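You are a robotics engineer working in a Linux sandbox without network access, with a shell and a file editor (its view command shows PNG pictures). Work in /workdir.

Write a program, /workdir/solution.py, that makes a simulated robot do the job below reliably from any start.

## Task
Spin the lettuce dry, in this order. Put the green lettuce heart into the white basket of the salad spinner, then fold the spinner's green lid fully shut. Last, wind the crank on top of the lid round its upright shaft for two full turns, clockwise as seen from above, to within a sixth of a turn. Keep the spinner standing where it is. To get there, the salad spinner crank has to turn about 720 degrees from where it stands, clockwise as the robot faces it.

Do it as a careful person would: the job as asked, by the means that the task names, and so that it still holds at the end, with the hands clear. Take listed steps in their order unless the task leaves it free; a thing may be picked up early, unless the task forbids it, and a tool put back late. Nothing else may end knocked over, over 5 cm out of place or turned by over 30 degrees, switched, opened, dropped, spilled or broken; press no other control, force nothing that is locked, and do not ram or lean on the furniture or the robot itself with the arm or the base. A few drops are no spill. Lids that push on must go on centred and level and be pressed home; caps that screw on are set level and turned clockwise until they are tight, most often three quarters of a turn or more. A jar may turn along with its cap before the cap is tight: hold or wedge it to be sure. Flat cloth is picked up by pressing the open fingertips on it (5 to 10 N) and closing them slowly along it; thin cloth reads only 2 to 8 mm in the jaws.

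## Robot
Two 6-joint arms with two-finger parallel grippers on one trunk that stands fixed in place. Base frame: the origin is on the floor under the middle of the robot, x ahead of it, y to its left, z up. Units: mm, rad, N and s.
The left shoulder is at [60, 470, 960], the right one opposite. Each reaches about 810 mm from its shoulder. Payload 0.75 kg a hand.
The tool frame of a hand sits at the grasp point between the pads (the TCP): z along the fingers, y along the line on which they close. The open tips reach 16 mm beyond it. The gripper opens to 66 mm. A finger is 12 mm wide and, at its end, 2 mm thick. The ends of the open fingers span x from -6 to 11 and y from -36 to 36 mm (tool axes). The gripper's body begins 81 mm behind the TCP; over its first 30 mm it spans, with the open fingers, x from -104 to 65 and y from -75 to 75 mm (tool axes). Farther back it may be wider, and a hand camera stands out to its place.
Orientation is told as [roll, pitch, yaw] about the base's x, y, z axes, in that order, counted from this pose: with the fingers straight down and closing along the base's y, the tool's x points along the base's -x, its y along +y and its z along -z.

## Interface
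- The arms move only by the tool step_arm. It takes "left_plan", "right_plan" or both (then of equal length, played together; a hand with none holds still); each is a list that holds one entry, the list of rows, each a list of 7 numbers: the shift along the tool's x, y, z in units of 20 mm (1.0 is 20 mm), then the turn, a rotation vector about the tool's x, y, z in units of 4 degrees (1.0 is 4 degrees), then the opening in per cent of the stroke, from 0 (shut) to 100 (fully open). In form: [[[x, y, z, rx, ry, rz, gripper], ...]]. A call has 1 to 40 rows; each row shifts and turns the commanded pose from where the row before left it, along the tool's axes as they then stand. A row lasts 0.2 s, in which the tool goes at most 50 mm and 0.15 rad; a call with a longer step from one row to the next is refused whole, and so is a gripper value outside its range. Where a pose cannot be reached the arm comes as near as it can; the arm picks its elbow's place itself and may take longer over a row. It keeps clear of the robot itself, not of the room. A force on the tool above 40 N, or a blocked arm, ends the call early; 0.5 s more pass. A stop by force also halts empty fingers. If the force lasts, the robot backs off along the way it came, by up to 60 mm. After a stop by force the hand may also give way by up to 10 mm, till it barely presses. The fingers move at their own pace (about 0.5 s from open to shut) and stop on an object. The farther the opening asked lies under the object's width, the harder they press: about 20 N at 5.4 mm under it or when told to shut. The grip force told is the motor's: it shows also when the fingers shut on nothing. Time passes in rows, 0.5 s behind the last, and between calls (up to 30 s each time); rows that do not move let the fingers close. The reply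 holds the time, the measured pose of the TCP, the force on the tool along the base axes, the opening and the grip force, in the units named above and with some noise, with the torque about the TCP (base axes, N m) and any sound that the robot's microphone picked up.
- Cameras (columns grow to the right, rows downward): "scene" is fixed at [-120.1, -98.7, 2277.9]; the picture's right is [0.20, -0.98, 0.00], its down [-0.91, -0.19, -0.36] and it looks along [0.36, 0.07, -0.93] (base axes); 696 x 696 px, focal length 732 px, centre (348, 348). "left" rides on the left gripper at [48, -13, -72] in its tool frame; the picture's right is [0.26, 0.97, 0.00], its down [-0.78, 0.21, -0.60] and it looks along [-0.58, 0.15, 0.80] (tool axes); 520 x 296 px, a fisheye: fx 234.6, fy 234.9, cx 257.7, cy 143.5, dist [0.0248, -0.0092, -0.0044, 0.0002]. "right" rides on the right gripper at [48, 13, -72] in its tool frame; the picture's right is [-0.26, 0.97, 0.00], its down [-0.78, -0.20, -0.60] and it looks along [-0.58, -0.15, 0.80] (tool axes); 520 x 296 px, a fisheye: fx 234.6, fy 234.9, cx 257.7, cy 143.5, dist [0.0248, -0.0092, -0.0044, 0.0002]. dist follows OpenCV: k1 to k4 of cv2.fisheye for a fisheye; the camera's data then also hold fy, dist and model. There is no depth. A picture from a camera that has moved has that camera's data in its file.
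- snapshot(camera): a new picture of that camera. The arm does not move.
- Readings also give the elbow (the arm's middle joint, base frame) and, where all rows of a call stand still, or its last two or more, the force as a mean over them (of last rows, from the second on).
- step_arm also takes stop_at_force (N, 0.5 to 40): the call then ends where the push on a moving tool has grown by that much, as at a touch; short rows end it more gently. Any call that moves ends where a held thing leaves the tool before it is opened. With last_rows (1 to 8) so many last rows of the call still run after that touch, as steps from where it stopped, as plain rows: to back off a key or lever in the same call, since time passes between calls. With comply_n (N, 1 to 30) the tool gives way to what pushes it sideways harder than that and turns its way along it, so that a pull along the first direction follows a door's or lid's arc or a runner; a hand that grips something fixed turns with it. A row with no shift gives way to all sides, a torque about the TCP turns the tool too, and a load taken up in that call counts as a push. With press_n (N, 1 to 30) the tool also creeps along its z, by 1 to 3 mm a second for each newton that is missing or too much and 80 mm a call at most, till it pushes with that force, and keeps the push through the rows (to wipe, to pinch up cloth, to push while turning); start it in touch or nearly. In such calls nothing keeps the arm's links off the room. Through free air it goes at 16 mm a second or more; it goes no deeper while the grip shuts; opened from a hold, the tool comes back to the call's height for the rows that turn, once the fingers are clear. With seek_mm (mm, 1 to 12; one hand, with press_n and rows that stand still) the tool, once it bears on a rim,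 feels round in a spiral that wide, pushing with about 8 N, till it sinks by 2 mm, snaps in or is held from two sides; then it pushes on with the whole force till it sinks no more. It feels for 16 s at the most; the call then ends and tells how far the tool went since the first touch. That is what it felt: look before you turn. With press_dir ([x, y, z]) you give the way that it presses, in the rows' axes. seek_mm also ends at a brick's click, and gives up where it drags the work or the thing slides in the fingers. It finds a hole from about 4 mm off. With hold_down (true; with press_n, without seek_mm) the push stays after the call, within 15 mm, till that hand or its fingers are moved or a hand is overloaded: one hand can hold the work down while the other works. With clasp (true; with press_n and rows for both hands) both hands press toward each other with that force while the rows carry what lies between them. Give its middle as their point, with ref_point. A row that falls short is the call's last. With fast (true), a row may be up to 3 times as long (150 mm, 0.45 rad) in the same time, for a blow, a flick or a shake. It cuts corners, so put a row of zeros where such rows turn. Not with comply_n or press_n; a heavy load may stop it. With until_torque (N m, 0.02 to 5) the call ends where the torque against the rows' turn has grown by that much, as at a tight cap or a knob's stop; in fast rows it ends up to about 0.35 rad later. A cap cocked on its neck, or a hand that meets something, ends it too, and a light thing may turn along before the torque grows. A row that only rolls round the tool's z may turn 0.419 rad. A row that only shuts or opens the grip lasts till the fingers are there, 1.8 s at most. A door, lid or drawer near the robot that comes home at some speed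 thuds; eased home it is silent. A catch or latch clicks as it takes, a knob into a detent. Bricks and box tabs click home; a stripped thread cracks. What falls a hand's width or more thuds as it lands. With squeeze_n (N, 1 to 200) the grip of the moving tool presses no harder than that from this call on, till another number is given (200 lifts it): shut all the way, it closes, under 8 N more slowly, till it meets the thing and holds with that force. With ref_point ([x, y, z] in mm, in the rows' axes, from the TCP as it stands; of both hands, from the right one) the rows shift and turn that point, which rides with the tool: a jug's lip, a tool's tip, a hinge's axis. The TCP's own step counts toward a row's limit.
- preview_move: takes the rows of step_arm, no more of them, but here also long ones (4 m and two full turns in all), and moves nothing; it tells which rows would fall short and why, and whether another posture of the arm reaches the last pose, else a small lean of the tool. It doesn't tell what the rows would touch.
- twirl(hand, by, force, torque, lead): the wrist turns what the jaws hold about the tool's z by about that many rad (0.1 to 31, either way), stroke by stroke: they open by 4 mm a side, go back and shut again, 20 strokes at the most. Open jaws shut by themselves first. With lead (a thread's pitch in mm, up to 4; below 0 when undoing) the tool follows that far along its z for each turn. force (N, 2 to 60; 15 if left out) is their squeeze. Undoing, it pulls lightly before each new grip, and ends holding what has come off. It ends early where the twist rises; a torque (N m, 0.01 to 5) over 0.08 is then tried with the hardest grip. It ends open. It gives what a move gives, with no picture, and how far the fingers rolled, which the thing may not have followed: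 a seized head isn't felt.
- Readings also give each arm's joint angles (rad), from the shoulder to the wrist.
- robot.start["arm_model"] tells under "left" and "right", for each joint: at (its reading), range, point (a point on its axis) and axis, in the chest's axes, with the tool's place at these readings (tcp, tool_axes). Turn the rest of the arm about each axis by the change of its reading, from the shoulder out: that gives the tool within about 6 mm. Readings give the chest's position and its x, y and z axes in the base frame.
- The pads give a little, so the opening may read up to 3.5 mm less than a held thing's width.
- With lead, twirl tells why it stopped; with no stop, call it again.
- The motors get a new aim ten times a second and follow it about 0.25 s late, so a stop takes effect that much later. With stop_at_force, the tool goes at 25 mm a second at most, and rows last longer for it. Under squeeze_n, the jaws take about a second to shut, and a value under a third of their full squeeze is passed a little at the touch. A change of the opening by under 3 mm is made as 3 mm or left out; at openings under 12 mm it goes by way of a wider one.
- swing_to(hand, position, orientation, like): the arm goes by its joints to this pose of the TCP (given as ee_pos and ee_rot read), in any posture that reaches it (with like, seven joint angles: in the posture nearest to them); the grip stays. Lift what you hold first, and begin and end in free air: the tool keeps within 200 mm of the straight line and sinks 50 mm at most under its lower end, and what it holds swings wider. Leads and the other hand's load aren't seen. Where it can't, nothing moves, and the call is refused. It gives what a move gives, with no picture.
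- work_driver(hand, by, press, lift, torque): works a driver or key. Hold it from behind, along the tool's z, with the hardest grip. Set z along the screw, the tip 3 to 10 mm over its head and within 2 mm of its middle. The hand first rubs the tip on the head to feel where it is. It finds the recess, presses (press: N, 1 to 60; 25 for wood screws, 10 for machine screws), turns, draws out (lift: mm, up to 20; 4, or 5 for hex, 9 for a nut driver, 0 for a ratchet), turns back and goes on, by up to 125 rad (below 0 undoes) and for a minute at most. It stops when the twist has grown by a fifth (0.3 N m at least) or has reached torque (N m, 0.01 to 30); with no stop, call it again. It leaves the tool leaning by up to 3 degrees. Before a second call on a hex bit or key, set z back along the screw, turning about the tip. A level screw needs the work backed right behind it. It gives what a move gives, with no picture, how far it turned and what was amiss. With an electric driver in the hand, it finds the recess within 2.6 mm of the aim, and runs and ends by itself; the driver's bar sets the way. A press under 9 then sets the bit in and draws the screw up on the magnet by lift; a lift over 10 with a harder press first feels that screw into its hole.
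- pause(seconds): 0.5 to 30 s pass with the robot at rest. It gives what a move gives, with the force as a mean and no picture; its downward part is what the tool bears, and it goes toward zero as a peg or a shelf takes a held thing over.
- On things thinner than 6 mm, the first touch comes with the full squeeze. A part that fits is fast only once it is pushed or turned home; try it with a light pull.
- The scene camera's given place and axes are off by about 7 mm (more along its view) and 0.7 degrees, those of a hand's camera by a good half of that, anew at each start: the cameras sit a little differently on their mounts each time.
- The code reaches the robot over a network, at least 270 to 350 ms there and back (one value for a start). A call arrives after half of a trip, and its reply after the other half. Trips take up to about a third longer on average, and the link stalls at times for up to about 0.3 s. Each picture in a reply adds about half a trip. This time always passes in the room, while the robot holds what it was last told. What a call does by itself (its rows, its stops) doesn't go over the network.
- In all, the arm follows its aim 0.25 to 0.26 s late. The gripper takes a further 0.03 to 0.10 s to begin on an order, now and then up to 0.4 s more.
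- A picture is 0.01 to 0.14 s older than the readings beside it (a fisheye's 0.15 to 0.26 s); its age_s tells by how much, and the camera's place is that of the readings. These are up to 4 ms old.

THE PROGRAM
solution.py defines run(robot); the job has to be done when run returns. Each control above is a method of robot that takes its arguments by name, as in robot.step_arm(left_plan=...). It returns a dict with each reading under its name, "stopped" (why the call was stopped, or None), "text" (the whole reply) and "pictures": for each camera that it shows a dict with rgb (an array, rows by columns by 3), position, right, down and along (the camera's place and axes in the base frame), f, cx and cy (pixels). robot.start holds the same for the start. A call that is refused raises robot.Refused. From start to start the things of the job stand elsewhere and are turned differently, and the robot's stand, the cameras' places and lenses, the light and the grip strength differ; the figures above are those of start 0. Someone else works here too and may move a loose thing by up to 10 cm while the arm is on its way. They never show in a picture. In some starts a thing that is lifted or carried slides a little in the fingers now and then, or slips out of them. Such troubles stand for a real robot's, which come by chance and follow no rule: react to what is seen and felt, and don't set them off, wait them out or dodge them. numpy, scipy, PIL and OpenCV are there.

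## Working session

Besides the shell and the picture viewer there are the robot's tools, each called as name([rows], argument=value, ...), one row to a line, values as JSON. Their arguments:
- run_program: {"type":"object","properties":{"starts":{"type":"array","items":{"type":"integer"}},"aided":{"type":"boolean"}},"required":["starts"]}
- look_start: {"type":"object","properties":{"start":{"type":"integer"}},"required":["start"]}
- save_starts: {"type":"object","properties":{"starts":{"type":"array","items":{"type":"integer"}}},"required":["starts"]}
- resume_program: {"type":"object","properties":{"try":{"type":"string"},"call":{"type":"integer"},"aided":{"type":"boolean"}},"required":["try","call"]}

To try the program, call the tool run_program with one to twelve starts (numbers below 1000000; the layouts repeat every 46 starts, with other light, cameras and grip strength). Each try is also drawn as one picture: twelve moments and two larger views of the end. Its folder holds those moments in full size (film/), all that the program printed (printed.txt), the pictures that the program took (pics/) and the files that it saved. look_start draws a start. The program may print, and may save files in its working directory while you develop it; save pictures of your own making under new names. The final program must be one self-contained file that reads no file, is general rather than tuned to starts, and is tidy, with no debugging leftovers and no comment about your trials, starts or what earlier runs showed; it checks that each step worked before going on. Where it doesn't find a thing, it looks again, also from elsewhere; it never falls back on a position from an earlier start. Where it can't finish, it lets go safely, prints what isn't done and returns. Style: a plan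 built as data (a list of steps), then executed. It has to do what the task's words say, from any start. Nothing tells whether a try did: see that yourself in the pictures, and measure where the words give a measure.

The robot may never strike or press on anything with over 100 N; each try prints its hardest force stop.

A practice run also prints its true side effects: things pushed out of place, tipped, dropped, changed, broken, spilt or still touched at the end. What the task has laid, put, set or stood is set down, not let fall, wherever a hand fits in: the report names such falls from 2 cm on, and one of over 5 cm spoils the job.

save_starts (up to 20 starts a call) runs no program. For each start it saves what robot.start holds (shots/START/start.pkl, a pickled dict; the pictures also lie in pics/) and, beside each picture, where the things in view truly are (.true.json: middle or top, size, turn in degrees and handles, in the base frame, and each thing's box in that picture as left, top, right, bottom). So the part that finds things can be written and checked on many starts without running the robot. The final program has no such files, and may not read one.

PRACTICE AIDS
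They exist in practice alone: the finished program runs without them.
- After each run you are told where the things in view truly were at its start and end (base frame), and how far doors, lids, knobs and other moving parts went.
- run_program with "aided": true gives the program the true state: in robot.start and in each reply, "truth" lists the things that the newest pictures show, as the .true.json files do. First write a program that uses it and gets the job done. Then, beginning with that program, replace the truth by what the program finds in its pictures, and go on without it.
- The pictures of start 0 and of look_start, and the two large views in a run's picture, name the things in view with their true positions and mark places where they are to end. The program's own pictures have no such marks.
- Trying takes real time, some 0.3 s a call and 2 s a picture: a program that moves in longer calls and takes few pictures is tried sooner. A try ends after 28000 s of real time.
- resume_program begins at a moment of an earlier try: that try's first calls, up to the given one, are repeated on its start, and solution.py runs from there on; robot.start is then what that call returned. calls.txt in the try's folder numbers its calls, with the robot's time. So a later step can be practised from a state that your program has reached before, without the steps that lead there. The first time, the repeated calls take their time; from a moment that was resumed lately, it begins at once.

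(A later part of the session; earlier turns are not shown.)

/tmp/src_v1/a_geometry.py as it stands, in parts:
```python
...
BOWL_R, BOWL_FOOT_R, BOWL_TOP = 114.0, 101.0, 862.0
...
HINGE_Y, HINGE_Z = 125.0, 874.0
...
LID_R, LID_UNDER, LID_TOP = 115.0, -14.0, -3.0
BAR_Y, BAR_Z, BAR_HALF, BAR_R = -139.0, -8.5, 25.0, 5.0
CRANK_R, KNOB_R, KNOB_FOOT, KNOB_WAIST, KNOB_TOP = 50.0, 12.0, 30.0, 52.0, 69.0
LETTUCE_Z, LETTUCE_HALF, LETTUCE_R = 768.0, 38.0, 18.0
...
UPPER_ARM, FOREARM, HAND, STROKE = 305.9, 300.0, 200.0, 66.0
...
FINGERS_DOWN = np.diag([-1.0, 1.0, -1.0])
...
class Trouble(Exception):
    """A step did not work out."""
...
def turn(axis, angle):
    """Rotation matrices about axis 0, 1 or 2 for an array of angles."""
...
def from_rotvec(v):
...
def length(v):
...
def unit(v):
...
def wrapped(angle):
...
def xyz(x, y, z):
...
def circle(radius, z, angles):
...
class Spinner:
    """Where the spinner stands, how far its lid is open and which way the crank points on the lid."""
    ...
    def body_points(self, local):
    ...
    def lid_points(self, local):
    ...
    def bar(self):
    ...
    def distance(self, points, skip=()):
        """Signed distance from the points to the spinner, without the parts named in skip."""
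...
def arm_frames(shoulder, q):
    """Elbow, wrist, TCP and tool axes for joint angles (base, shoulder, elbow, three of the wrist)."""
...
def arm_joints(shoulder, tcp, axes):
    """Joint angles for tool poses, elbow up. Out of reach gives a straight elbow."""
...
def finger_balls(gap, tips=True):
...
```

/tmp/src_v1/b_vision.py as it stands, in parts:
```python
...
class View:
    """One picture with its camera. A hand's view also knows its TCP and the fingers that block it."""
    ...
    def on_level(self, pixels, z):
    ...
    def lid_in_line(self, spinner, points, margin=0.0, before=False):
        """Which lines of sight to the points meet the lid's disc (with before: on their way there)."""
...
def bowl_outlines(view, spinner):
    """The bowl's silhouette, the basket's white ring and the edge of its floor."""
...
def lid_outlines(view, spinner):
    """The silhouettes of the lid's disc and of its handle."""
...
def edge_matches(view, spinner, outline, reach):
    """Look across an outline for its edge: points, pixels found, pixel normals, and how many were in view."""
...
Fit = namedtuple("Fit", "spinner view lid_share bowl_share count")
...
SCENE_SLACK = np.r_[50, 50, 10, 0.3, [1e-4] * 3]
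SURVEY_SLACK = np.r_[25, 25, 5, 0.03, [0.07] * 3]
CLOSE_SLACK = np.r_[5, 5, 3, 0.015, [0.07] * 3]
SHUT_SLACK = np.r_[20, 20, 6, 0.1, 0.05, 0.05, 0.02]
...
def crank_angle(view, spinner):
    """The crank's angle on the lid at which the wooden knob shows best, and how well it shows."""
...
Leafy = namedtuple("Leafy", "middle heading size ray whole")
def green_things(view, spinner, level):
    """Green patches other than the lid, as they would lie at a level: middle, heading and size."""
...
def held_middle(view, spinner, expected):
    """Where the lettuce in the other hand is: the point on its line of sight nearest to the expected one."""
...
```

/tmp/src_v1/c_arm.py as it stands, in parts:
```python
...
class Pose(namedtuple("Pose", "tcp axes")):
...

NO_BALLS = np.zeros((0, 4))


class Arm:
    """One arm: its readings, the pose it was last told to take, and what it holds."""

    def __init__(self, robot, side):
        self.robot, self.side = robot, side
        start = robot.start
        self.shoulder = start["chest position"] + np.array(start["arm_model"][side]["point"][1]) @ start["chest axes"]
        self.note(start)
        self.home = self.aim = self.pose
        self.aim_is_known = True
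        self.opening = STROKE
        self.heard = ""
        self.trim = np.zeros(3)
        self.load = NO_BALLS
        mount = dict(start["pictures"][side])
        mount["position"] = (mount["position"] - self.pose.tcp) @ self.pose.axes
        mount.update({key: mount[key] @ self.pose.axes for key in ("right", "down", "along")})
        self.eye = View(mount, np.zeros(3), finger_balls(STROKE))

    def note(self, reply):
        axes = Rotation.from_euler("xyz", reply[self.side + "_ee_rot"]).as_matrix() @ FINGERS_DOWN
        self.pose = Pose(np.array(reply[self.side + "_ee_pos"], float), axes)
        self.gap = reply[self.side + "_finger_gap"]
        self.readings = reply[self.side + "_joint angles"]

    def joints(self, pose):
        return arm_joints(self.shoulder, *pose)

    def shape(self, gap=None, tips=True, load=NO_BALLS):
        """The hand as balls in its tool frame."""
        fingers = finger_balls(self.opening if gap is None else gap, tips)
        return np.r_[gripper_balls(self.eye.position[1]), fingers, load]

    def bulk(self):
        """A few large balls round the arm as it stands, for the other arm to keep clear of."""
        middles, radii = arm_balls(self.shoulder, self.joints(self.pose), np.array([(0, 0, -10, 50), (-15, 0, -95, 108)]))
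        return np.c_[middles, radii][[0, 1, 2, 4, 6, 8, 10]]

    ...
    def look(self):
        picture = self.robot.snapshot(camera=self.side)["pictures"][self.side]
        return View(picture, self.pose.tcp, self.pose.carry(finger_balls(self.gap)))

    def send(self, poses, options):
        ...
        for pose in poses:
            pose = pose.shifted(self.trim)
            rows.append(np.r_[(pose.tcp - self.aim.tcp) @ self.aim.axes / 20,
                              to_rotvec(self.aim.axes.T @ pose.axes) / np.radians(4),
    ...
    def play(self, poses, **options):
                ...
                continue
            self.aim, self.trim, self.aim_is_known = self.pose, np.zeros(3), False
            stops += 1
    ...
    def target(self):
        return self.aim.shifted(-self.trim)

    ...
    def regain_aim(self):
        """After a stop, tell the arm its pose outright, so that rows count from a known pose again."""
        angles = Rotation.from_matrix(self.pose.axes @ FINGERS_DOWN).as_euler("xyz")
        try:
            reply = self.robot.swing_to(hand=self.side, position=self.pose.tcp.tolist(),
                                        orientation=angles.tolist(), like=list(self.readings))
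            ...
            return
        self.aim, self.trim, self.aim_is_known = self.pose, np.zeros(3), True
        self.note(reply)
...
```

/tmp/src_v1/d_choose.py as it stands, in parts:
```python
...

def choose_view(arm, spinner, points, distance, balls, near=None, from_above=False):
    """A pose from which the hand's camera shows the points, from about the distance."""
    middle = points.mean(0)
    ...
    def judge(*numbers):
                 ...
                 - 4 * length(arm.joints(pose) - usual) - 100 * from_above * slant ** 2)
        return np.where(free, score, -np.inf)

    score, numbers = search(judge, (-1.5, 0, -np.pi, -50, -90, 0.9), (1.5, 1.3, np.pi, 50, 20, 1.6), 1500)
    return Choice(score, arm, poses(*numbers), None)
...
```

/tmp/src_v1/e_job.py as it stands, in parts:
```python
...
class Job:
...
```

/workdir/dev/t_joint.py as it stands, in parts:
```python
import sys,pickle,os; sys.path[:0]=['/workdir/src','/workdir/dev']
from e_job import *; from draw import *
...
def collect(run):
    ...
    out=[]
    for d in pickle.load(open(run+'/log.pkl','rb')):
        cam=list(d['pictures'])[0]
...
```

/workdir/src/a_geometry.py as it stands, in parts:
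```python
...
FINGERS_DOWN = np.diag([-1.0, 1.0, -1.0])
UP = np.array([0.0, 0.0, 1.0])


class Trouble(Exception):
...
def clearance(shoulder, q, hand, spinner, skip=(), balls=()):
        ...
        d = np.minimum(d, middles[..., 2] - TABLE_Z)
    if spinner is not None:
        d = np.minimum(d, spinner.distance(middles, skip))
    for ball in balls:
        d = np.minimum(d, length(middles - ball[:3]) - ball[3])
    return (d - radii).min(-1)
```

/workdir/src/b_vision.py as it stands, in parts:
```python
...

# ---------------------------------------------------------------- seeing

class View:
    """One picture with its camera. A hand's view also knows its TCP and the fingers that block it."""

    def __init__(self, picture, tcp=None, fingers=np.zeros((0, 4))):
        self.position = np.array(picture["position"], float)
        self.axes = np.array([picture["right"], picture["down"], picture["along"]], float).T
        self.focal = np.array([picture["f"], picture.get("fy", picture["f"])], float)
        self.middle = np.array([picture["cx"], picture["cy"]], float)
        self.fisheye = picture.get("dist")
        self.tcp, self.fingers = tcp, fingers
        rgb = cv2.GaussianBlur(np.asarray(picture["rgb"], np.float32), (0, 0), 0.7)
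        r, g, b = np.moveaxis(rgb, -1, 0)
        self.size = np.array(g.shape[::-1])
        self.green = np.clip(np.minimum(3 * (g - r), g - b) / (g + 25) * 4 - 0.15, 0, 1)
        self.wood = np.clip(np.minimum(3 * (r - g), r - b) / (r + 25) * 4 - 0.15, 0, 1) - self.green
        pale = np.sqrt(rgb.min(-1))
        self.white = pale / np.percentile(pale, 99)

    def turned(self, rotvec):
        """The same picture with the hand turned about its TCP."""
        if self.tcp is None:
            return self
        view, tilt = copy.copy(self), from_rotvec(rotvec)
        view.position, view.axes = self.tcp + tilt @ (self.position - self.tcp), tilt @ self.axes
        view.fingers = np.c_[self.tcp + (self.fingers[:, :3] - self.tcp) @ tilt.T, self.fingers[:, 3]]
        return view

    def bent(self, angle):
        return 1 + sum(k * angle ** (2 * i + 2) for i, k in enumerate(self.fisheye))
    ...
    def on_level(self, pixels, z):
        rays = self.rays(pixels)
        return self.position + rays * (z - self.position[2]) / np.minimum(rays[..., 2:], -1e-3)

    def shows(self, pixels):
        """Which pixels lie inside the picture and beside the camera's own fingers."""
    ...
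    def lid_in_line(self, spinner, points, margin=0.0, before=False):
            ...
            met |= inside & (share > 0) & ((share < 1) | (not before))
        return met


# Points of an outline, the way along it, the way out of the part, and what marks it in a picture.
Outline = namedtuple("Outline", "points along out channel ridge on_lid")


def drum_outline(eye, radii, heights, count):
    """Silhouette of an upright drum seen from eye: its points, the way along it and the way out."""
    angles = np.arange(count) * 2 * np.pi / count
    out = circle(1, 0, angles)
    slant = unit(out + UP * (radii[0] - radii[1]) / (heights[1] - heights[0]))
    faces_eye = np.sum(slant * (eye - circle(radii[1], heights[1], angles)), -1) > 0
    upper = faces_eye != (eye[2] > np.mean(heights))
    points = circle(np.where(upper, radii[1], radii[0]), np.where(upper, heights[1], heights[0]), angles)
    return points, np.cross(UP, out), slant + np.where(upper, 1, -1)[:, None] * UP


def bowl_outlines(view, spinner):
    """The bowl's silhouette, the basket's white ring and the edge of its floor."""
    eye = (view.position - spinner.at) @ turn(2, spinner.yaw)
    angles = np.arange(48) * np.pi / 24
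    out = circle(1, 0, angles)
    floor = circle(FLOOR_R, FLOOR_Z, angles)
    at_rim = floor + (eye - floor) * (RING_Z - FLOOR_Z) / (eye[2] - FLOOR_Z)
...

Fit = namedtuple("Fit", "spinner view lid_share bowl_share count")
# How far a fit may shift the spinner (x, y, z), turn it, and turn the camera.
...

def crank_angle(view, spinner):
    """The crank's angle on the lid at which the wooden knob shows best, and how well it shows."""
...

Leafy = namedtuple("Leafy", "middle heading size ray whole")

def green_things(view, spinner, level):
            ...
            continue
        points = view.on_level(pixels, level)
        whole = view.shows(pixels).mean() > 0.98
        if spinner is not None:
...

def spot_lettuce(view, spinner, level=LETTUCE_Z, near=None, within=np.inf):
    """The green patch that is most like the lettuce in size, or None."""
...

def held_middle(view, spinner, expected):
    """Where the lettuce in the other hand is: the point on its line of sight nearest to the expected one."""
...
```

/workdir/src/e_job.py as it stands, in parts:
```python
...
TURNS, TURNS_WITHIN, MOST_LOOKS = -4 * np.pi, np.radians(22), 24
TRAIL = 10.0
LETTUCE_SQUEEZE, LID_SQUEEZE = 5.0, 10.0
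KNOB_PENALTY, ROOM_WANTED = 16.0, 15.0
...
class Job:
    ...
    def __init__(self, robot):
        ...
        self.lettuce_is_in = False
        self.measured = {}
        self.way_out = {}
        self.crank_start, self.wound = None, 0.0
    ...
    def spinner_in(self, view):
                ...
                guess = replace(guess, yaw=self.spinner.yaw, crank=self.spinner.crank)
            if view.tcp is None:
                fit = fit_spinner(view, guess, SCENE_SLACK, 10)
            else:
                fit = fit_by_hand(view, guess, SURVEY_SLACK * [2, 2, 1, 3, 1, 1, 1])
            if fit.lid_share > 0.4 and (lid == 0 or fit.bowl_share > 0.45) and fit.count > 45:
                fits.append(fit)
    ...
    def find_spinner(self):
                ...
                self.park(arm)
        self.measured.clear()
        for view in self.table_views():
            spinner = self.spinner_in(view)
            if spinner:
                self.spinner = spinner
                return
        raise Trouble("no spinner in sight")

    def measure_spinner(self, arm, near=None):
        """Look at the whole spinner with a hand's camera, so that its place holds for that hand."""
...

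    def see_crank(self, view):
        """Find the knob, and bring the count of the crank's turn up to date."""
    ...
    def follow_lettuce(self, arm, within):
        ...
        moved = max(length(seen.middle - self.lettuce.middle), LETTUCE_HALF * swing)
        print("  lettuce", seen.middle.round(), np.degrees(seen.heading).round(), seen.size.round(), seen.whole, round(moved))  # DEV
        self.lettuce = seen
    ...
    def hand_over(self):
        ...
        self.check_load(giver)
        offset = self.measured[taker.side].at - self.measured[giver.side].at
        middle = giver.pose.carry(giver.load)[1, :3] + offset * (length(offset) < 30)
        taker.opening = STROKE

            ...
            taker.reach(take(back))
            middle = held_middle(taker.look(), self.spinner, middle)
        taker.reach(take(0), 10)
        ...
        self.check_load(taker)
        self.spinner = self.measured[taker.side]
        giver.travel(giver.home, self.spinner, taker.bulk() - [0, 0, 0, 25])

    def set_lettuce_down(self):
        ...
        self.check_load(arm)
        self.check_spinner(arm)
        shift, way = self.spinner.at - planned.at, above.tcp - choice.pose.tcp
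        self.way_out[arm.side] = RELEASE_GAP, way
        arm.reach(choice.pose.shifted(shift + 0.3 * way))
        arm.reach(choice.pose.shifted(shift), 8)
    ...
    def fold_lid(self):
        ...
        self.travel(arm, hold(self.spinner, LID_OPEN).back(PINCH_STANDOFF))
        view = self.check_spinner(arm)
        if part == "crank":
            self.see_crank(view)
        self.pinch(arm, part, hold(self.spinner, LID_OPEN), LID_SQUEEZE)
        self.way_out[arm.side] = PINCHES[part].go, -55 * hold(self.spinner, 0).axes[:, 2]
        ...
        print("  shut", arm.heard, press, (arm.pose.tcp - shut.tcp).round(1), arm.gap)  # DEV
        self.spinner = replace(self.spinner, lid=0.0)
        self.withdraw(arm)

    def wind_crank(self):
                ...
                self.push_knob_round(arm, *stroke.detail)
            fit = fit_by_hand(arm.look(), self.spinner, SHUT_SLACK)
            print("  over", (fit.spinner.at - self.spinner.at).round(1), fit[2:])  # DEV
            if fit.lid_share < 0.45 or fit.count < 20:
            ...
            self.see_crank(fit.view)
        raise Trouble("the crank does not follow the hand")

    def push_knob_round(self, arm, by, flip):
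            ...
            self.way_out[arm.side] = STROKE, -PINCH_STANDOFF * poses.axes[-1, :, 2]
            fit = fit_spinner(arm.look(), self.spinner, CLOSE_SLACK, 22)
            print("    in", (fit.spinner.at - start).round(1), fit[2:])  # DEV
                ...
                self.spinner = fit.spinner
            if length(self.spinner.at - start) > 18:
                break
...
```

```bash
cd /workdir && python3 - <<'E'
import sys; sys.path.insert(0,'dev')
from ed import *
sub(G,'UP = np.array([0.0, 0.0, 1.0])\n','UP = np.array([0.0, 0.0, 1.0])\nNO_BALLS = np.zeros((0, 4))\n')
sub(A,'NO_BALLS = np.zeros((0, 4))\n\n\n','')
cut(V,'class View:','    def bent(','''class View:
    """One picture with its camera."""

    def __init__(self, picture):
        self.position = np.array(picture["position"], float)
        self.axes = np.array([picture["right"], picture["down"], picture["along"]], float).T
        self.focal = np.array([picture["f"], picture.get("fy", picture["f"])], float)
        self.middle = np.array([picture["cx"], picture["cy"]], float)
        self.fisheye = picture.get("dist")
        self.blockers = NO_BALLS
        rgb = cv2.GaussianBlur(np.asarray(picture["rgb"], np.float32), (0, 0), 0.7)
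        r, g, b = np.moveaxis(rgb, -1, 0)
        self.size = np.array(g.shape[::-1])
        self.green = np.clip(np.minimum(3 * (g - r), g - b) / (g + 25) * 4 - 0.15, 0, 1)
        self.wood = np.clip(np.minimum(3 * (r - g), r - b) / (r + 25) * 4 - 0.15, 0, 1) - self.green
        pale = np.sqrt(rgb.min(-1))
        self.white = pale / np.percentile(pale, 99)

    def corrected(self, _):
        return self

    def own(self, balls):
        """The balls in the camera's own frame."""
        return np.c_[(balls[:, :3] - self.position) @ self.axes, balls[:, 3]]

''')
sub(V,'''            rays = self.rays(pixels)
            for ball in self.fingers:
                free &= length(np.cross(rays, ball[:3] - self.position)) > ball[3] + 2
''','''            rays = self.rays(pixels) @ self.axes
            free &= np.all(length(np.cross(rays[..., None, :], self.blockers[:, :3])) > self.blockers[:, 3] + 2, -1)
''')
sub(V,'''        return met


''','''        return met


class HandView(View):
    """A picture from a hand's camera. The eye is that camera in the tool frame, where the balls block it."""

    def __init__(self, picture, shoulder, eye, balls):
        super().__init__(picture)
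        axes = self.axes @ eye.axes.T
        self.joints = arm_joints(shoulder, self.position - axes @ eye.position, axes)
        self.shoulder, self.eye, self.blockers = shoulder, eye, eye.own(balls)
        self.error = np.zeros(len(ARM_DOUBT))

    def corrected(self, change):
        """The same picture, taken by an arm whose errors are larger by that change."""
        view = copy.copy(self)
        view.error = self.error + change
        tcp, axes = arm_frames(self.shoulder, self.joints + view.error[:6])[2:]
        view.position = tcp + axes @ (self.eye.position + view.error[6:9])
        view.axes = axes @ from_rotvec(view.error[9:]) @ self.eye.axes
        return view


''')
sub(V,'''# ---------------------------------------------------------------- seeing

''','''# ---------------------------------------------------------------- seeing

# The likely errors of an arm: of its six joint readings, and of its camera's place and turn on the hand.
ARM_DOUBT = np.r_[[0.02] * 3, [0.045] * 3, 4, 4, 5, [0.007] * 3]
# How much they change from one posture to the next.
ARM_DRIFT = np.r_[[0.003] * 6, [0] * 6]
# The likely errors of the spinner's x, y, z and turn, by what has happened since it was measured.
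SEARCHED, FOUND, FOLDED, WOUND = (np.array(doubt, float) for doubt in
                                  ((50, 50, 10, 0.3), (14, 14, 2, 0.02), (15, 15, 0.3, 0.2), (3, 3, 0.1, 0.03)))


''')
cut(V,'Fit = namedtuple','def crank_angle','''Fit = namedtuple("Fit", "spinner view lid_share bowl_share count change information surprise")


def fit_spinner(first_view, first, doubt, reach, change=0.0):
    """Move the spinner's model onto its edges in a picture, searching reach pixels round them.

    This changes the spinner's place and turn and, for a hand's view, the errors of that arm, each as
    far as their covariance, the doubt, allows.
    """
    def take(change):
        return first_view.corrected(change[4:]), replace(first, at=first.at + change[:3], yaw=first.yaw + change[3])

    steps, known = 1e-3 * np.sqrt(np.diag(doubt)), np.linalg.inv(doubt)
    change = change + np.zeros(len(doubt))
    for reach in np.geomspace(reach, 3, 8):
        view, spinner = take(change)
        outlines = [o for o in lid_outlines(view, spinner) + bowl_outlines(view, spinner) if len(o.points)]
        matches = [edge_matches(view, spinner, o, reach) for o in outlines]
        points, found, normal = (np.concatenate([m[i] for m in matches]) for i in range(3))
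        local = (points - spinner.at) @ turn(2, spinner.yaw)

        def misses(change):
            view, spinner = take(change)
            return np.sum((view.pixels(spinner.body_points(local)) - found) * normal, -1)

        miss = misses(change)
        slope = np.stack([misses(change + step) - miss for step in np.diag(steps)], -1) / steps
        for _ in range(4):
            weighted = slope.T / (1 + (miss / max(1.0, reach / 5)) ** 2) / max(2.5, reach / 2) ** 2
            change = change - np.linalg.solve(weighted @ slope + known, weighted @ miss + known @ change)
            miss = misses(change)
    fitting = np.abs(miss) < 1.5
    on_lid = np.concatenate([np.full(len(m[0]), o.on_lid) for o, m in zip(outlines, matches)])
    shares = [np.sum(fitting & (on_lid == part)) / max(20, sum(m[3] for o, m in zip(outlines, matches) if o.on_lid == part))
              for part in (True, False)]
    view, spinner = take(change)
    return Fit(spinner, view, *shares, int(fitting.sum()), change, weighted @ slope, change @ known @ change)


def fit_by_hand(view, spinner, doubt):
    """The best of several fits, which start with the spinner or the wrist a little off to each side."""
    starts = [0.0]
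    for index, enough, sizes in ((0, 8, [1.3]), (1, 8, [1.3]), (3, 0.05, [0.8, 1.6, 2.4]), (7, 0.02, [1.4]), (8, 0.02, [1.4])):
        spread = np.sqrt(doubt[index, index])
        starts += [side * size * doubt[index] / spread for size in sizes for side in (-1, 1) if spread > enough]
    fits = [fit_spinner(view, spinner, doubt, reach, start) for start in starts for reach in ((22, 8) if start is starts[0] else (22,))]
    return max(fits, key=lambda fit: fit.count - fit.surprise / 2)


''')
cut(V,'        points = view.on_level(pixels, level)\n        whole','def spot_lettuce','''        if spinner is not None:
            margin = 12.0 if view.fisheye is not None else 7.0
            hinge = spinner.body_points(xyz(0, HINGE_Y - 5, HINGE_Z - 12))
            rays = view.rays(pixels)
            mine = view.lid_in_line(spinner, view.position + rays, margin)
            for part in (hinge, spinner.bar()):
                mine |= length(np.cross(rays, part - view.position)) < 28 + margin
            pixels = pixels[~mine]
        if len(pixels) < 25:
            continue
        rays = view.rays(pixels)
        ray = unit(rays.mean(0))
        middle = view.on_level(view.pixels(view.position + ray), level)
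        slant = ray[:2] / min(ray[2], -0.05)
        aside = (rays / (rays @ ray)[:, None] - ray) * length(middle - view.position)
        shadow = np.cov((aside[:, :2] - np.outer(aside[:, 2], slant)).T)
        spread, ways = np.linalg.eigh(shadow - np.outer(slant, slant) * (0.9 * LETTUCE_R) ** 2 / 4)
        things.append(Leafy(middle, np.arctan2(ways[1, 1], ways[0, 1]), 4 * np.sqrt(np.maximum(spread[::-1], 8)), ray,
                            4 * np.linalg.eigvalsh(np.cov(rays.T))[-1] ** 0.5))
    return things


''')
sub(V,'"middle heading size ray whole"','"middle heading size ray angle"')
cut(V,'def held_middle',None,'''def held_middle(view, expected):
    """Where the lettuce in the other hand is: the point on its line of sight nearest to the expected one."""
    far = length(expected - view.position)
    rays = [thing.ray for thing in green_things(view, None, 0.0) if 20 < thing.angle * far < 110]
    misses = [length(view.position + far * ray - expected) for ray in rays]
    if min(misses, default=np.inf) > 45:
        raise Trouble("the lettuce does not show in the other hand")
    ray = rays[int(np.argmin(misses))]
    print("  held", (view.position + ray * (ray @ (expected - view.position)) - expected).round(1))  # DEV
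    return view.position + ray * (ray @ (expected - view.position))
''')
# arm
cut(A,'class Arm:','    def joints(','''class Arm:
    """One arm: its readings, what is known of their errors, the pose it was last told, and what it holds."""

    def __init__(self, robot, side):
        self.robot, self.side = robot, side
        start = robot.start
        self.shoulder = start["chest position"] + np.array(start["arm_model"][side]["point"][1]) @ start["chest axes"]
        self.error = np.zeros(len(ARM_DOUBT))
        self.postures = []
        self.note(start)
        self.home = self.aim = self.read
        self.aim_is_known = True
        self.opening = STROKE
        self.heard = ""
        self.trim = np.zeros(3)
        self.load = NO_BALLS
        self.eye = View(start["pictures"][side])
        self.eye.position = (self.eye.position - self.read.tcp) @ self.read.axes
        self.eye.axes = self.read.axes.T @ self.eye.axes
        self.eye.blockers = self.eye.own(finger_balls(STROKE))

    def note(self, reply):
        axes = Rotation.from_euler("xyz", reply[self.side + "_ee_rot"]).as_matrix() @ FINGERS_DOWN
        self.read = Pose(np.array(reply[self.side + "_ee_pos"], float), axes)
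        self.gap = reply[self.side + "_finger_gap"]
        self.readings = reply[self.side + "_joint angles"]

    @property
    def pose(self):
        """Where the hand truly is."""
        return self.bent(self.read, self.error[:6])

    def bent(self, pose, by):
        """The pose with the joints turned on by some angles."""
        return Pose(*arm_frames(self.shoulder, self.joints(pose) + by)[2:])

''')
sub(A,'''        return View(picture, self.pose.tcp, self.pose.carry(finger_balls(self.gap)))
''','''        blockers = np.r_[finger_balls(self.gap), self.load + [0, 0, 0, 12]]
        return HandView(picture, self.shoulder, self.eye, blockers).corrected(self.error)
''')
sub(A,"            pose = pose.shifted(self.trim)\n","            pose = self.bent(pose.shifted(self.trim), -self.error[:6])\n")
sub(A,"self.aim, self.trim, self.aim_is_known = self.pose, np.zeros(3), False","self.aim, self.trim, self.aim_is_known = self.read, np.zeros(3), False")
sub(A,"        return self.aim.shifted(-self.trim)","        return self.bent(self.aim, self.error[:6]).shifted(-self.trim)")
sub(A,"Rotation.from_matrix(self.pose.axes @ FINGERS_DOWN)","Rotation.from_matrix(self.read.axes @ FINGERS_DOWN)")
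sub(A,"position=self.pose.tcp.tolist()","position=self.read.tcp.tolist()")
sub(A,"self.aim, self.trim, self.aim_is_known = self.pose, np.zeros(3), True","self.aim, self.trim, self.aim_is_known = self.read, np.zeros(3), True")
# choose
sub(C,'''def choose_view(arm, spinner, points, distance, balls, near=None, from_above=False):
    """A pose from which the hand's camera shows the points, from about the distance."""''','''def choose_view(arm, spinner, points, distance, balls, near=None, from_above=False, unlike=()):
    """A pose from which the hand's camera shows the points, from about the distance, unlike some postures."""''')
sub(C,'''        return np.where(free, score, -np.inf)

    score, numbers = search(judge, (-1.5''','''        if len(unlike):
            apart = np.minimum(np.abs(arm.joints(pose)[:, None] - unlike), [0.4, 0.4, 0.5, 0.8, 0.6, 2.0])
            score += 10 * apart.sum(-1).min(-1)
        return np.where(free, score, -np.inf)

    score, numbers = search(judge, (-1.5''')
# job
sub(J,"        self.measured = {}\n","        self.doubt = np.diag(np.r_[FOUND, ARM_DOUBT, ARM_DOUBT] ** 2)\n")
sub(J,'''            if view.tcp is None:
                fit = fit_spinner(view, guess, SCENE_SLACK, 10)
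            else:
                fit = fit_by_hand(view, guess, SURVEY_SLACK * [2, 2, 1, 3, 1, 1, 1])
''','''            if isinstance(view, HandView):
                fit = fit_by_hand(view, guess, np.diag(np.r_[SEARCHED, ARM_DOUBT] ** 2))
            else:
                fit = fit_spinner(view, guess, np.diag(SEARCHED ** 2), 10)
''')
sub(J,"        self.measured.clear()\n","")
sub(J,'''                self.spinner = spinner
                return
''','''                self.spinner = spinner
                self.doubt[:4] = self.doubt[:, :4] = 0
                self.unsettle(FOUND if spinner.lid else FOLDED)
                return
''')
cut(J,'    def measure_spinner','    def see_crank','''    def unsettle(self, doubt):
        self.doubt[:4, :4] += np.diag(doubt ** 2)

    def observe(self, arm, least):
        """Take a picture by hand and learn from it where the spinner is and how the arms err (a Kalman filter).

        Gives the view, or None where fewer than the least points of the spinner's outline fit.
        """
        own = np.r_[:4, 4 + len(ARM_DOUBT) * self.arms.index(arm) + np.arange(len(ARM_DOUBT))]
        block = np.ix_(own, own)
        self.doubt[own[4:], own[4:]] += ARM_DRIFT ** 2
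        fit = fit_by_hand(arm.look(), self.spinner, self.doubt[block])
        print("  seen", arm.side, fit.change[:3].round(1), np.degrees(fit.change[3]).round(1), np.round(fit[2:5], 2), round(fit.surprise), "dq", np.degrees(fit.view.error[:6]).round(1), fit.view.error[6:9].round(1))  # DEV
        if fit.count < least or max(fit.lid_share, fit.bowl_share) < 0.45 or fit.surprise > 70:
            return None
        change = self.doubt[:, own] @ np.linalg.solve(self.doubt[block], fit.change)
        known = np.linalg.inv(self.doubt)
        known[block] += fit.information
        self.spinner, self.doubt = fit.spinner, np.linalg.inv(known)
        for each, part in zip(self.arms, np.split(change[4:], 2)):
            each.error = each.error + part
        return fit.view

    def measure_spinner(self, arm, near=None):
        """Look at the whole spinner with a hand's camera; the first time from several unlike postures."""
        for _ in range(max(1, POSTURES - len(arm.postures))):
            spinner, angles = self.spinner, np.arange(16) * np.pi / 8
            points = spinner.lid_points(np.r_[circle(LID_R + 15, 0, angles), [[0, BAR_Y - 15, 0]] * 4])
            if spinner.lid:
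                points = np.r_[points, spinner.body_points(circle(BOWL_R + 15, BOWL_TOP, angles))]
            else:
                points = np.r_[points, spinner.lid_points(circle(CRANK_R + 20, KNOB_TOP, angles))]
            choice = choose_view(arm, spinner, points, 380 if spinner.lid else 260, self.other(arm).bulk(), near,
                                 spinner.lid == 0, arm.postures if len(arm.postures) < POSTURES else ())
            self.travel(arm, best_of([choice], "a look at the spinner").pose)
            view = self.observe(arm, 60 if spinner.lid else 40)
            if view is None:
                raise Trouble("the spinner is not where it was seen")
            arm.postures.append(view.joints)
        return view

    def check_spinner(self, arm):
        """A last look from close by: takes up small errors, and notices a spinner that has been moved."""
        if self.observe(arm, 20) is None:
            fit = fit_spinner(self.scene(), self.spinner, np.diag(SEARCHED ** 2), 20)
            if fit.count < 45 or length(fit.change[:2]) > 30:
                raise Trouble("the spinner is not where it was seen")

''')
sub(J,"TRAIL = 10.0\n","TRAIL, POSTURES = 10.0, 3\n")
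sub(J,", seen.whole,",",")
sub(J,'''        offset = self.measured[taker.side].at - self.measured[giver.side].at
        middle = giver.pose.carry(giver.load)[1, :3] + offset * (length(offset) < 30)
''','''        middle = giver.pose.carry(giver.load)[1, :3]
''')
sub(J,"held_middle(taker.look(), self.spinner, middle)","held_middle(taker.look(), middle)")
sub(J,"        self.spinner = self.measured[taker.side]\n","")
sub(J,'''        view = self.check_spinner(arm)
        if part == "crank":
            self.see_crank(view)
''','''        self.check_spinner(arm)
        if part == "crank":
            self.see_crank(arm.look())
''')
sub(J,'''        self.spinner = replace(self.spinner, lid=0.0)
''','''        self.spinner = replace(self.spinner, lid=0.0)
        self.unsettle(FOLDED)
''')
cut(J,'''            fit = fit_by_hand(arm.look(), self.spinner, SHUT_SLACK)
            print("  over"''','        raise Trouble("the crank does','''            view = self.observe(arm, 20)
            self.see_crank(view or self.measure_spinner(arm))
''')
cut(J,'''            fit = fit_spinner(arm.look(), self.spinner, CLOSE_SLACK, 22)''','            if length(self.spinner.at - start)','''            self.unsettle(WOUND)
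            self.observe(arm, 15)
''')
E
cat > dev/hook.py <<'E'


import pickle as _pickle
class _Spy:
    def __init__(s,r): s.r=r; s.start=r.start; s.Refused=r.Refused; s.log=[]; s.last=r.start; s.n=0; s.moves=[]
    def __getattr__(s,name):
        def call(**kw):
            o=getattr(s.r,name)(**kw); s.n+=1
            if name=='snapshot':
                d={k:v for k,v in s.last.items() if k not in('arm_model','text')}; d['pictures']=o['pictures']; d['truth']=o.get('truth'); d['n']=s.n
                if _job and hasattr(_job[0],'spinner'):
                    d['spinner']=_job[0].spinner and dict(_job[0].spinner.__dict__); d['doubt']=_job[0].doubt.copy()
                    d['error']={a.side:a.error for a in _job[0].arms}; d['load']={a.side:a.load for a in _job[0].arms}
                s.log.append(d)
                T={t['name']:t for t in (d['truth'] or [])}
                cam=list(o['pictures'])[0]
                if cam!='scene' and 'salad spinner crank' in T and 'salad spinner' in T and T['salad spinner lid']['now']<5:
                    a=[a for a in _job[0].arms if a.side==cam][0]; k=T['salad spinner crank']; ang=np.radians(T['salad spinner']['yaw']+k['now'])
                    print('      lag',np.degrees(wrapped(2*(ang-np.arctan2(a.pose.axes[1,0],a.pose.axes[0,0])))/2).round(),'crank',k['now'],'h',(a.pose.tcp[2]-874-_job[0].spinner.at[2]).round(),T['salad spinner']['centre'],T['salad spinner']['yaw'],'est',np.degrees(wrapped(_job[0].spinner.yaw)).round())
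                elif cam!='scene' and 'salad spinner lid' in T and 'salad spinner' in T and T['salad spinner lid']['now']<94.5:
                    print('      lid',T['salad spinner lid']['now'],T.get('salad spinner crank',{}).get('now'),T['salad spinner']['centre'],T['salad spinner']['yaw'],T['salad spinner']['tilt'])
                if T: _calls.write(f"{s.n} truth "+' | '.join(f"{k[-7:]} {t.get('now',t['centre'])} {t.get('yaw','')} {t.get('tilt','')} {t.get('handles','')}" for k,t in T.items() if 'salad' in k or 'lettuce' in k)+'\n')
            elif 'time_s' in o:
                s.last=o
                for side in('left','right'):
                    if side+'_plan' in kw or kw.get('hand')==side:
                        a=[a for a in _job[0].arms if a.side==side][0]; a.note(o)
                        odd=[l for l in o['text'].split('\n') if not l.startswith(('stops so far','left_','right_','chest','time','left joints','right joints'))]
                        _calls.write(f"{s.n} t{o['time_s']} {side} {name} n{len(kw.get(side+'_plan',[[]])[0])} {a.pose.tcp.round(1)} miss {(a.pose.tcp-a.target().tcp).round(1)} F{o[side+'_ft_force']} gap {o[side+'_finger_gap']} {odd}\n"); _calls.flush()
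                        if name=='step_arm':
                            p=a.aim; qs=[a.joints(p)]
                            for r in kw[side+'_plan'][0][::-1]:
                                ax=p.axes@from_rotvec(-np.radians(4)*np.array(r[3:6])); p=Pose(p.tcp-20*ax@np.array(r[:3]),ax); qs.append(a.joints(p))
                            s.moves.append(dict(n=s.n,side=side,cmd=np.array(qs[::-1]),read=a.joints(a.read),gap=a.gap,load=len(a.load),odd=odd,force=o[side+'_ft_force'],grip=o[side+'_finger_force']))
                        if odd: print('  !',s.n,odd)
            return o
        return call
_job=[]; _init=Job.__init__
def _i(s,r): _job.append(s); _init(s,r)
Job.__init__=_i; _run=run; _calls=open('moves.txt','w')
def run(robot):
    np.set_printoptions(legacy='1.25',suppress=True,linewidth=200)
    spy=_Spy(robot)
    try: _run(spy)
    finally: _pickle.dump(spy.log,open('log.pkl','wb')); _pickle.dump(spy.moves,open('moves.pkl','wb'))
_print=print; _dev=open('dev.txt','w')
def print(*a):
    _print(*a,file=_dev,flush=True)
    if not str(a[0]).startswith((' ','STEP')): _print(*a)
E
grep -n "SLACK\|\.tcp is\|measured\|\.fingers" src/*.py
```

```text
src/b_vision.py:10:# The likely errors of the spinner's x, y, z and turn, by what has happened since it was measured.
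```

```bash
cd /workdir && cat > dev/t_replay.py <<'E'
import sys,pickle,time; sys.path[:0]=['/workdir/src','/workdir/dev']
from e_job import *; from draw import *
np.set_printoptions(legacy='1.25',suppress=True,linewidth=200)
class Rb:
    def snapshot(s,camera): return {'pictures':s.d['pictures']}
for run in sys.argv[1:]:
    log=pickle.load(open(run+'/log.pkl','rb')); rb=Rb(); rb.start=load(int(run.split('start')[-1])%46)[0]; job=Job(rb); ims=[]
    for d in log:
        cam=list(d['pictures'])[0]; rb.d=d
        if cam=='scene' or not d['spinner']: continue
        if job.spinner is None: job.spinner=Spinner(**d['spinner'])
        if job.spinner.lid and not d['spinner']['lid']: job.spinner=replace(job.spinner,lid=0.); job.unsettle(FOLDED)
        elif not job.spinner.lid: job.unsettle(WOUND)
        arm=job.arms[cam=='right']; arm.note(d); t=time.time(); print(d['n'],end='')
        v=job.observe(arm,20)
        T={t['name']:t for t in d['truth'] or []}
        if 'salad spinner lid' in T and 'salad spinner' in T:
            x,y,yaw=true_pose(T); print('         ',v is not None,'est-true',(job.spinner.at-[x,y,0]).round(),np.degrees(wrapped(job.spinner.yaw-yaw)).round(1),round(time.time()-t,1),'s',end=' ')
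            if v is not None and not job.spinner.lid: a,sc=crank_angle(v,job.spinner); print('crank err',np.degrees(wrapped(a-np.radians(T['salad spinner crank']['now']))).round(),round(sc,2),end='')
            print()
E
python3 dev/t_replay.py runs/009_start4 | cut -c1-200
```

```text
4  seen left [13.6 -7.8  0.1] -0.3 [  0.65   0.68 133.  ] 3 dq [ 0.1 -0.6 -0.   3.2  0.2 -0.4] [ 1.  -0.9 -0.1]
          True est-true [9. 7. 0.] 0.0 0.4 s 
7  seen right [-1.8 -5.5  0. ] 0.0 [  0.87   0.69 139.  ] 4 dq [-0.5  0.8 -0.1  1.1 -2.1  3.5] [-1.7 -0.3  1.6]
          True est-true [7. 2. 0.] 0.0 0.2 s 
9  seen right [ 1.5  2.6 -0.1] 0.2 [0.  0.4 8. ] 1 dq [-0.6  1.  -0.   1.3 -2.2  3.2] [-3.4 -1.4  1.8]
          False est-true [7. 2. 0.] 0.0 0.1 s 
11  seen right [ 1.6  1.7 -0.3] 0.2 [0.   0.25 5.  ] 1 dq [-0.5  1.1  0.1  1.2 -2.2  3.2] [-2.6 -2.   1.2]
          False est-true [7. 2. 0.] 0.0 0.1 s 
14  seen right [ 0.9  1.1 -0.1] 0.1 [0. 0. 0.] 0 dq [-0.5  1.1 -0.   1.2 -2.2  3.4] [-2.1 -1.1  1.2]
          False est-true [7. 2. 0.] 0.0 0.1 s 
24  seen left [-0.1 -0.7 -0.2] 0.0 [ 0.    0.91 40.  ] 0 dq [-0.4 -0.4  0.3  3.1 -0.3 -1. ] [-0.4 -2.7 -1.6]
          True est-true [ 7.  1. -0.] 0.1 0.1 s 
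26  seen left [-0.2 -0.1 -0.1] 0.0 [ 0.    0.88 30.  ] 1 dq [-0.4 -0.3  0.3  3.1 -0.2 -1. ] [-0.4 -2.9 -1.9]
          True est-true [ 7.  1. -0.] 0.1 0.1 s 
39  seen left [-0.   2.8  0.1] -0.2 [ 0.45  0.81 64.  ] 4 dq [-0.1 -0.9  0.5  3.1 -0.2 -0.6] [ 2.3 -0.8 -3.4]
          True est-true [ 7.  4. -0.] -0.1 0.1 s 
47  seen left [-1.   1.9 -0.1] 0.0 [ 0.1   0.88 90.  ] 2 dq [-0.2 -0.8  0.6  2.8 -0.3 -0.4] [ 3.8 -1.6 -5.4]
          True est-true [ 6.  5. -0.] -0.1 0.1 s 
49  seen left [-0.   0.7 -0.2] -0.1 [  0.88   0.84 131.  ] 1 dq [-0.1 -0.7  0.7  2.8 -0.4 -0.4] [ 3.7 -1.6 -5.5]
          True est-true [ 6.  6. -0.] -0.1 0.1 s 
51  seen left [-0.1 -0.7  0.6] 0.1 [ 0.9   0.05 65.  ] 1 dq [-0.3 -0.5  0.5  2.8 -0.4 -0.5] [ 3.9 -1.6 -6.2]
          True est-true [6. 5. 0.] -0.1 0.1 s 
65  seen left [-18.3   9.3   0. ] -11.0 [ 0.91  0.   86.  ] 4 dq [-0.3 -0.3  0.6  2.9 -0.4 -0.5] [ 3.7 -1.4 -5.8]
          True est-true [2. 7. 0.] 1.9 0.5 s crank err 0.0 1.39
67  seen left [1.7 1.7 0.1] -0.9 [ 0.96  0.   55.  ] 1 dq [-0.3 -0.4  0.6  2.9 -0.4 -0.5] [ 3.8 -1.4 -6. ]
          True est-true [4. 8. 0.] 1.0 0.1 s crank err -2.0 1.32
73  seen left [ 1.5 -2.5 -0. ] -0.1 [ 0.77  0.   33.  ] 1 dq [-0.3 -0.4  0.6  3.  -0.3 -0.5] [ 3.9 -1.3 -6.1]
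          True est-true [6. 6. 0.] 0.9 0.1 s crank err 2.0 0.59
75  seen left [-0.4 -0.3  0. ] 0.0 [ 0.76  0.   26.  ] 0 dq [-0.3 -0.4  0.6  3.  -0.3 -0.5] [ 4.  -1.3 -6.1]
          True est-true [5. 6. 0.] 0.9 0.1 s crank err 1.0 0.69
77  seen left [-0.3 -0.7 -0. ] 0.3 [ 0.87  0.   45.  ] 0 dq [-0.3 -0.4  0.6  3.  -0.3 -0.5] [ 4.  -1.3 -6.2]
          True est-true [5. 5. 0.] 1.2 0.1 s crank err -2.0 0.6
79  seen left [-1.3  1.2  0. ] -0.1 [ 0.84  0.   26.  ] 0 dq [-0.2 -0.4  0.5  3.  -0.3 -0.5] [ 4.1 -1.3 -6.3]
          True est-true [3. 6. 0.] 1.1 0.1 s crank err 0.0 0.67
81  seen left [0.1 1.2 0. ] -0.0 [ 0.88  0.   21.  ] 0 dq [-0.3 -0.4  0.5  3.  -0.4 -0.4] [ 4.1 -1.3 -6.3]
          True est-true [4. 7. 1.] 1.1 0.1 s crank err -1.0 0.67
85  seen left [-0.9  0.1 -0. ] -0.0 [ 1.  0. 41.] 1 dq [-0.3 -0.3  0.6  3.  -0.4 -0.4] [ 4.1 -1.3 -6.3]
          True est-true [3. 7. 0.] 1.1 0.3 s crank err -3.0 1.36
87  seen left [ 1.7  0.4 -0. ] 0.0 [ 0.98  0.   78.  ] 0 dq [-0.3 -0.3  0.5  3.1 -0.4 -0.4] [ 4.2 -1.3 -6.3]
          True est-true [4. 8. 0.] 1.1 0.3 s crank err 1.0 1.14
93  seen left [-0.  -0.5 -0. ] -0.2 [ 0.9  0.  36. ] 0 dq [-0.3 -0.4  0.5  3.  -0.5 -0.4] [ 4.3 -1.3 -6.3]
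          True est-true [4. 7. 0.] 0.9 0.1 s crank err 2.0 0.87
95  seen left [ 1.6 -1.2 -0. ] -0.4 [ 0.93  0.   54.  ] 0 dq [-0.3 -0.4  0.5  3.1 -0.4 -0.4] [ 4.1 -1.3 -6.3]
          True est-true [6. 6. 0.] 0.6 0.1 s crank err 2.0 0.94
97  seen left [ 0.4 -0.9  0. ] 0.4 [ 0.96  0.   43.  ] 0 dq [-0.3 -0.4  0.4  3.1 -0.5 -0.4] [ 4.1 -1.3 -6.2]
          True est-true [6. 5. 0.] 1.0 0.1 s crank err 6.0 1.06
99  seen left [-0.6  0.8  0. ] -0.0 [ 0.83  0.   30.  ] 0 dq [-0.3 -0.4  0.5  3.1 -0.4 -0.4] [ 4.2 -1.3 -6.3]
          True est-true [6. 6. 0.] 0.9 0.1 s crank err 0.0 0.95
103  seen left [-0.3 -0.1  0. ] -0.1 [ 0.96  0.   51.  ] 1 dq [-0.3 -0.2  0.5  3.1 -0.4 -0.4] [ 4.1 -1.3 -6.3]
          True est-true [5. 6. 0.] 0.8 0.1 s crank err 1.0 1.68
105  seen left [0.9 0.1 0. ] 0.0 [ 0.91  0.   60.  ] 0 dq [-0.3 -0.2  0.5  3.1 -0.5 -0.4] [ 4.3 -1.4 -6.3]
          True est-true [6. 6. 0.] 0.9 0.1 s crank err -1.0 0.87
111  seen left [ 0.2 -0.4  0. ] -0.4 [ 0.88  0.   46.  ] 1 dq [-0.3 -0.3  0.5  3.2 -0.5 -0.4] [ 4.3 -1.4 -6.3]
          True est-true [6. 5. 1.] 0.5 0.1 s crank err -3.0 0.65
113  seen left [-0.9  0.6  0. ] 0.2 [ 0.78  0.   25.  ] 0 dq [-0.3 -0.4  0.5  3.2 -0.5 -0.4] [ 4.3 -1.4 -6.4]
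          True est-true [6. 6. 1.] 0.7 0.1 s crank err -0.0 0.7
115  seen left [-0.6  0.6  0. ] -0.0 [ 0.8  0.  20. ] 0 dq [-0.3 -0.3  0.4  3.2 -0.5 -0.4] [ 4.3 -1.4 -6.4]
          True est-true [5. 7. 1.] 0.7 0.1 s crank err -1.0 0.72
117  seen left [-0.2  1.3  0. ] 0.0 [ 0.83  0.   24.  ] 0 dq [-0.3 -0.3  0.4  3.2 -0.5 -0.4] [ 4.4 -1.4 -6.4]
          True est-true [5. 8. 1.] 0.7 0.1 s crank err 2.0 0.58
121  seen left [ 0.   0.5 -0. ] -0.0 [ 1.  0. 43.] 0 dq [-0.3 -0.3  0.5  3.2 -0.5 -0.4] [ 4.4 -1.4 -6.4]
          True est-true [5. 8. 1.] 0.7 0.3 s crank err -1.0 1.32
123  seen left [ 0.3 -0.3  0. ] -0.3 [ 0.99  0.   78.  ] 0 dq [-0.3 -0.3  0.5  3.2 -0.5 -0.4] [ 4.4 -1.4 -6.4]
          True est-true [5. 8. 1.] 0.4 0.3 s crank err 1.0 1.1
129  seen left [ 0.6 -0.3  0. ] 0.1 [ 1.  0. 36.] 1 dq [-0.3 -0.4  0.5  3.1 -0.6 -0.4] [ 4.4 -1.4 -6.4]
          True est-true [6. 8. 1.] 0.4 0.1 s crank err 4.0 0.84
131  seen left [ 1.3  1.2 -0. ] -0.0 [ 0.97  0.   32.  ] 0 dq [-0.4 -0.4  0.5  3.2 -0.6 -0.4] [ 4.3 -1.4 -6.4]
          True est-true [6. 6. 1.] 2.4 0.1 s crank err 2.0 0.83
135  seen left [0.9 0.  0. ] -1.0 [ 0.92  0.   56.  ] 1 dq [-0.4 -0.3  0.5  3.2 -0.6 -0.4] [ 4.3 -1.4 -6.4]
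          True est-true [7. 6. 1.] 1.4 0.1 s crank err -2.0 1.14
```

```bash
cd /workdir && python3 - <<'E'
import sys; sys.path.insert(0,'dev')
from ed import *
f='dev/t_replay.py'
sub(f,"        T={t['name']","        if v is not None and str(d['n']) in os.environ.get('SHOW','').split(): ims.append(overlay(d['pictures'][cam],v,job.spinner,2))\n        T={t['name']")
sub(f,"import sys,","import os,sys,")
open(f,'a').write("    if ims: cv2.imwrite('/tmp/log.png',mont(ims,2))\n")
E
SHOW="49 51" python3 dev/t_replay.py runs/009_start4 >/dev/null; python3 dev/t_replay.py runs/009_start8 runs/008_start0| cut -c1-200 | head -50
```

```text
4  seen left [-16.1   8.8  -0.2] 0.3 [  0.89   0.81 179.  ] 5 dq [0.3 0.7 0.3 2.1 1.9 3. ] [-0.9  1.4 -0.1]
          True est-true [-7.  7. -0.] 0.3 0.4 s 
7  seen right [ 1.7 -3.7 -0. ] -0.0 [  0.81   0.75 101.  ] 1 dq [ 0.7  0.1  0.   0.7  0.7 -1. ] [-0.1  1.1  1.3]
          True est-true [-5.  3. -0.] 0.2 0.2 s 
9  seen right [0. 1. 0.] 0.2 [0.   0.05 1.  ] 0 dq [ 0.4  0.2 -0.2  0.8  1.1 -1.3] [-0.9  1.4  3.1]
          False est-true [-5.  3. -0.] 0.2 0.1 s 
12  seen right [0. 0. 0.] 0.0 [0. 0. 0.] 0 dq [ 0.7  0.1  0.   0.7  0.7 -1. ] [-0.1  1.1  1.3]
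          False est-true [-5.  3. -0.] 0.2 0.1 s 
21  seen left [-0.1  2.  -0.1] 0.2 [ 0.    0.81 35.  ] 2 dq [-0.2  0.6  0.3  2.   2.5  2.5] [-4.   4.9  1.9]
          True est-true [-5.  5. -0.] 0.4 0.1 s 
24  seen left [ 0.5 -0.2 -0. ] -0.0 [ 0.    0.55 35.  ] 0 dq [-0.2  0.6  0.4  2.1  2.4  2.5] [-3.9  5.3  2.2]
          True est-true [-5.  5. -0.] 0.4 0.1 s 
37  seen left [-2.3  2.6 -0.1] 0.2 [ 0.    0.58 38.  ] 3 dq [-0.1 -0.1  0.5  2.2  3.1  2.6] [-5.5  2.3  3.9]
          True est-true [-7.  7. -0.] 0.6 0.1 s 
45  seen left [-0.1  0.3  0. ] 0.0 [ 0.    0.83 72.  ] 0 dq [-0.  -0.1  0.5  2.2  3.2  2.6] [-5.5  2.2  3.6]
          True est-true [-7.  8. -0.] 0.6 0.1 s 
47  seen left [-1.6 -0.3 -0. ] 0.2 [  0.9    0.79 183.  ] 5 dq [ 0.2 -0.4  1.2  1.9  2.5  2.8] [-6.2  3.9  4. ]
          True est-true [-9.  7. -0.] 0.8 0.1 s 
49  seen left [-0.7 -0.5 -0.1] 0.1 [  0.83   0.84 152.  ] 2 dq [-0.1 -0.4  0.9  1.9  2.9  2.8] [-6.7  3.1  5.3]
          True est-true [-10.   7.  -1.] 0.9 0.1 s 
63  seen left [-4.1  3.1 -0. ] 3.1 [ 0.94  0.   94.  ] 2 dq [-0.  -0.2  0.9  1.8  3.   2.9] [-6.9  2.6  6. ]
          True est-true [-10.   8.  -1.] -0.9 0.5 s crank err 2.0 1.56
65  seen left [ 0.3 -0.7 -0. ] -0.1 [ 0.87  0.   58.  ] 0 dq [-0.  -0.2  0.9  1.8  3.   2.9] [-6.9  2.7  6. ]
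          True est-true [-10.   7.  -1.] -1.0 0.1 s crank err 4.0 1.21
71  seen left [ 0.9 -0.1 -0. ] 1.6 [ 0.92  0.   58.  ] 2 dq [-0.1 -0.3  0.9  1.8  2.9  2.9] [-6.9  2.7  6. ]
          True est-true [-9.  7. -1.] 0.6 0.1 s crank err 153.0 0.74
73  seen left [-0.5  0.4 -0. ] 0.0 [ 0.88  0.   30.  ] 0 dq [-0.1 -0.2  0.9  1.9  2.9  2.9] [-6.8  2.7  6. ]
          True est-true [-9.  8. -1.] 0.6 0.1 s crank err -5.0 0.9
75  seen left [ 1.1 -2.4  0. ] -0.5 [ 0.76  0.   34.  ] 1 dq [-0.  -0.3  0.9  2.   3.   2.9] [-7.1  2.6  6.1]
          True est-true [-8.  5. -1.] 0.2 0.1 s crank err 2.0 0.97
77  seen left [-0.1  0.5 -0. ] 0.1 [ 0.76  0.   35.  ] 0 dq [-0.  -0.3  0.9  2.   3.1  2.9] [-7.   2.7  6. ]
          True est-true [-8.  6. -1.] 0.3 0.1 s crank err -3.0 0.85
81  seen left [0.4 0.1 0. ] 0.1 [ 0.7  0.  44. ] 1 dq [-0.1 -0.1  0.9  2.   3.1  2.9] [-7.   2.7  6. ]
          True est-true [-8.  6. -1.] 0.4 0.1 s crank err -0.0 1.59
83  seen left [ 1.2  1.1 -0. ] -0.4 [ 0.98  0.   63.  ] 0 dq [-0.1 -0.2  1.   2.   3.1  2.9] [-6.9  2.6  6. ]
          True est-true [-7.  7. -1.] 0.0 0.1 s crank err -0.0 1.5
90  seen left [-1.3  0.5  0. ] -0.1 [ 0.83  0.   24.  ] 0 dq [-0.1 -0.2  0.9  2.1  3.1  3. ] [-6.8  2.7  6. ]
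          True est-true [-8.  7. -1.] -0.1 0.1 s crank err -1.0 0.6
92  seen left [-0.3 -0.  -0. ] 0.0 [ 0.96  0.   24.  ] 0 dq [-0.  -0.2  0.9  2.1  3.1  3. ] [-6.8  2.7  6. ]
          True est-true [-8.  7. -1.] -0.1 0.1 s crank err -0.0 0.62
94  seen left [-1.2  1.5  0. ] -0.0 [ 0.78  0.   21.  ] 0 dq [-0.  -0.1  0.9  2.1  3.1  3. ] [-6.8  2.8  5.9]
          True est-true [-10.   9.  -1.] -0.1 0.3 s crank err 4.0 0.74
96  seen left [ 0.6 -0.9 -0. ] -0.2 [ 0.7  0.  19. ] 0 dq [-0.  -0.2  0.8  2.1  3.1  3. ] [-6.8  2.8  5.9]
          False est-true [-10.   9.  -1.] -0.1 0.3 s 
98  seen left [ 0.1  0.1 -0. ] -0.5 [ 0.7  0.  26. ] 0 dq [-0.  -0.2  0.9  2.1  3.2  3. ] [-6.8  2.8  5.9]
          True est-true [-9.  9. -1.] -0.6 0.3 s crank err 2.0 0.68
102  seen left [-0.9  0.6 -0. ] -0.2 [ 0.82  0.   54.  ] 0 dq [-0.  -0.2  0.9  2.2  3.2  2.9] [-6.7  2.8  5.9]
          True est-true [-10.   9.  -1.] -0.8 0.1 s crank err 0.0 1.42
104  seen left [ 1.8 -0.7 -0. ] 0.6 [ 0.86  0.   61.  ] 1 dq [-0.  -0.2  0.9  2.2  3.2  2.9] [-6.6  2.8  5.8]
          True est-true [-8.  9. -1.] -0.2 0.1 s crank err 2.0 1.28
```

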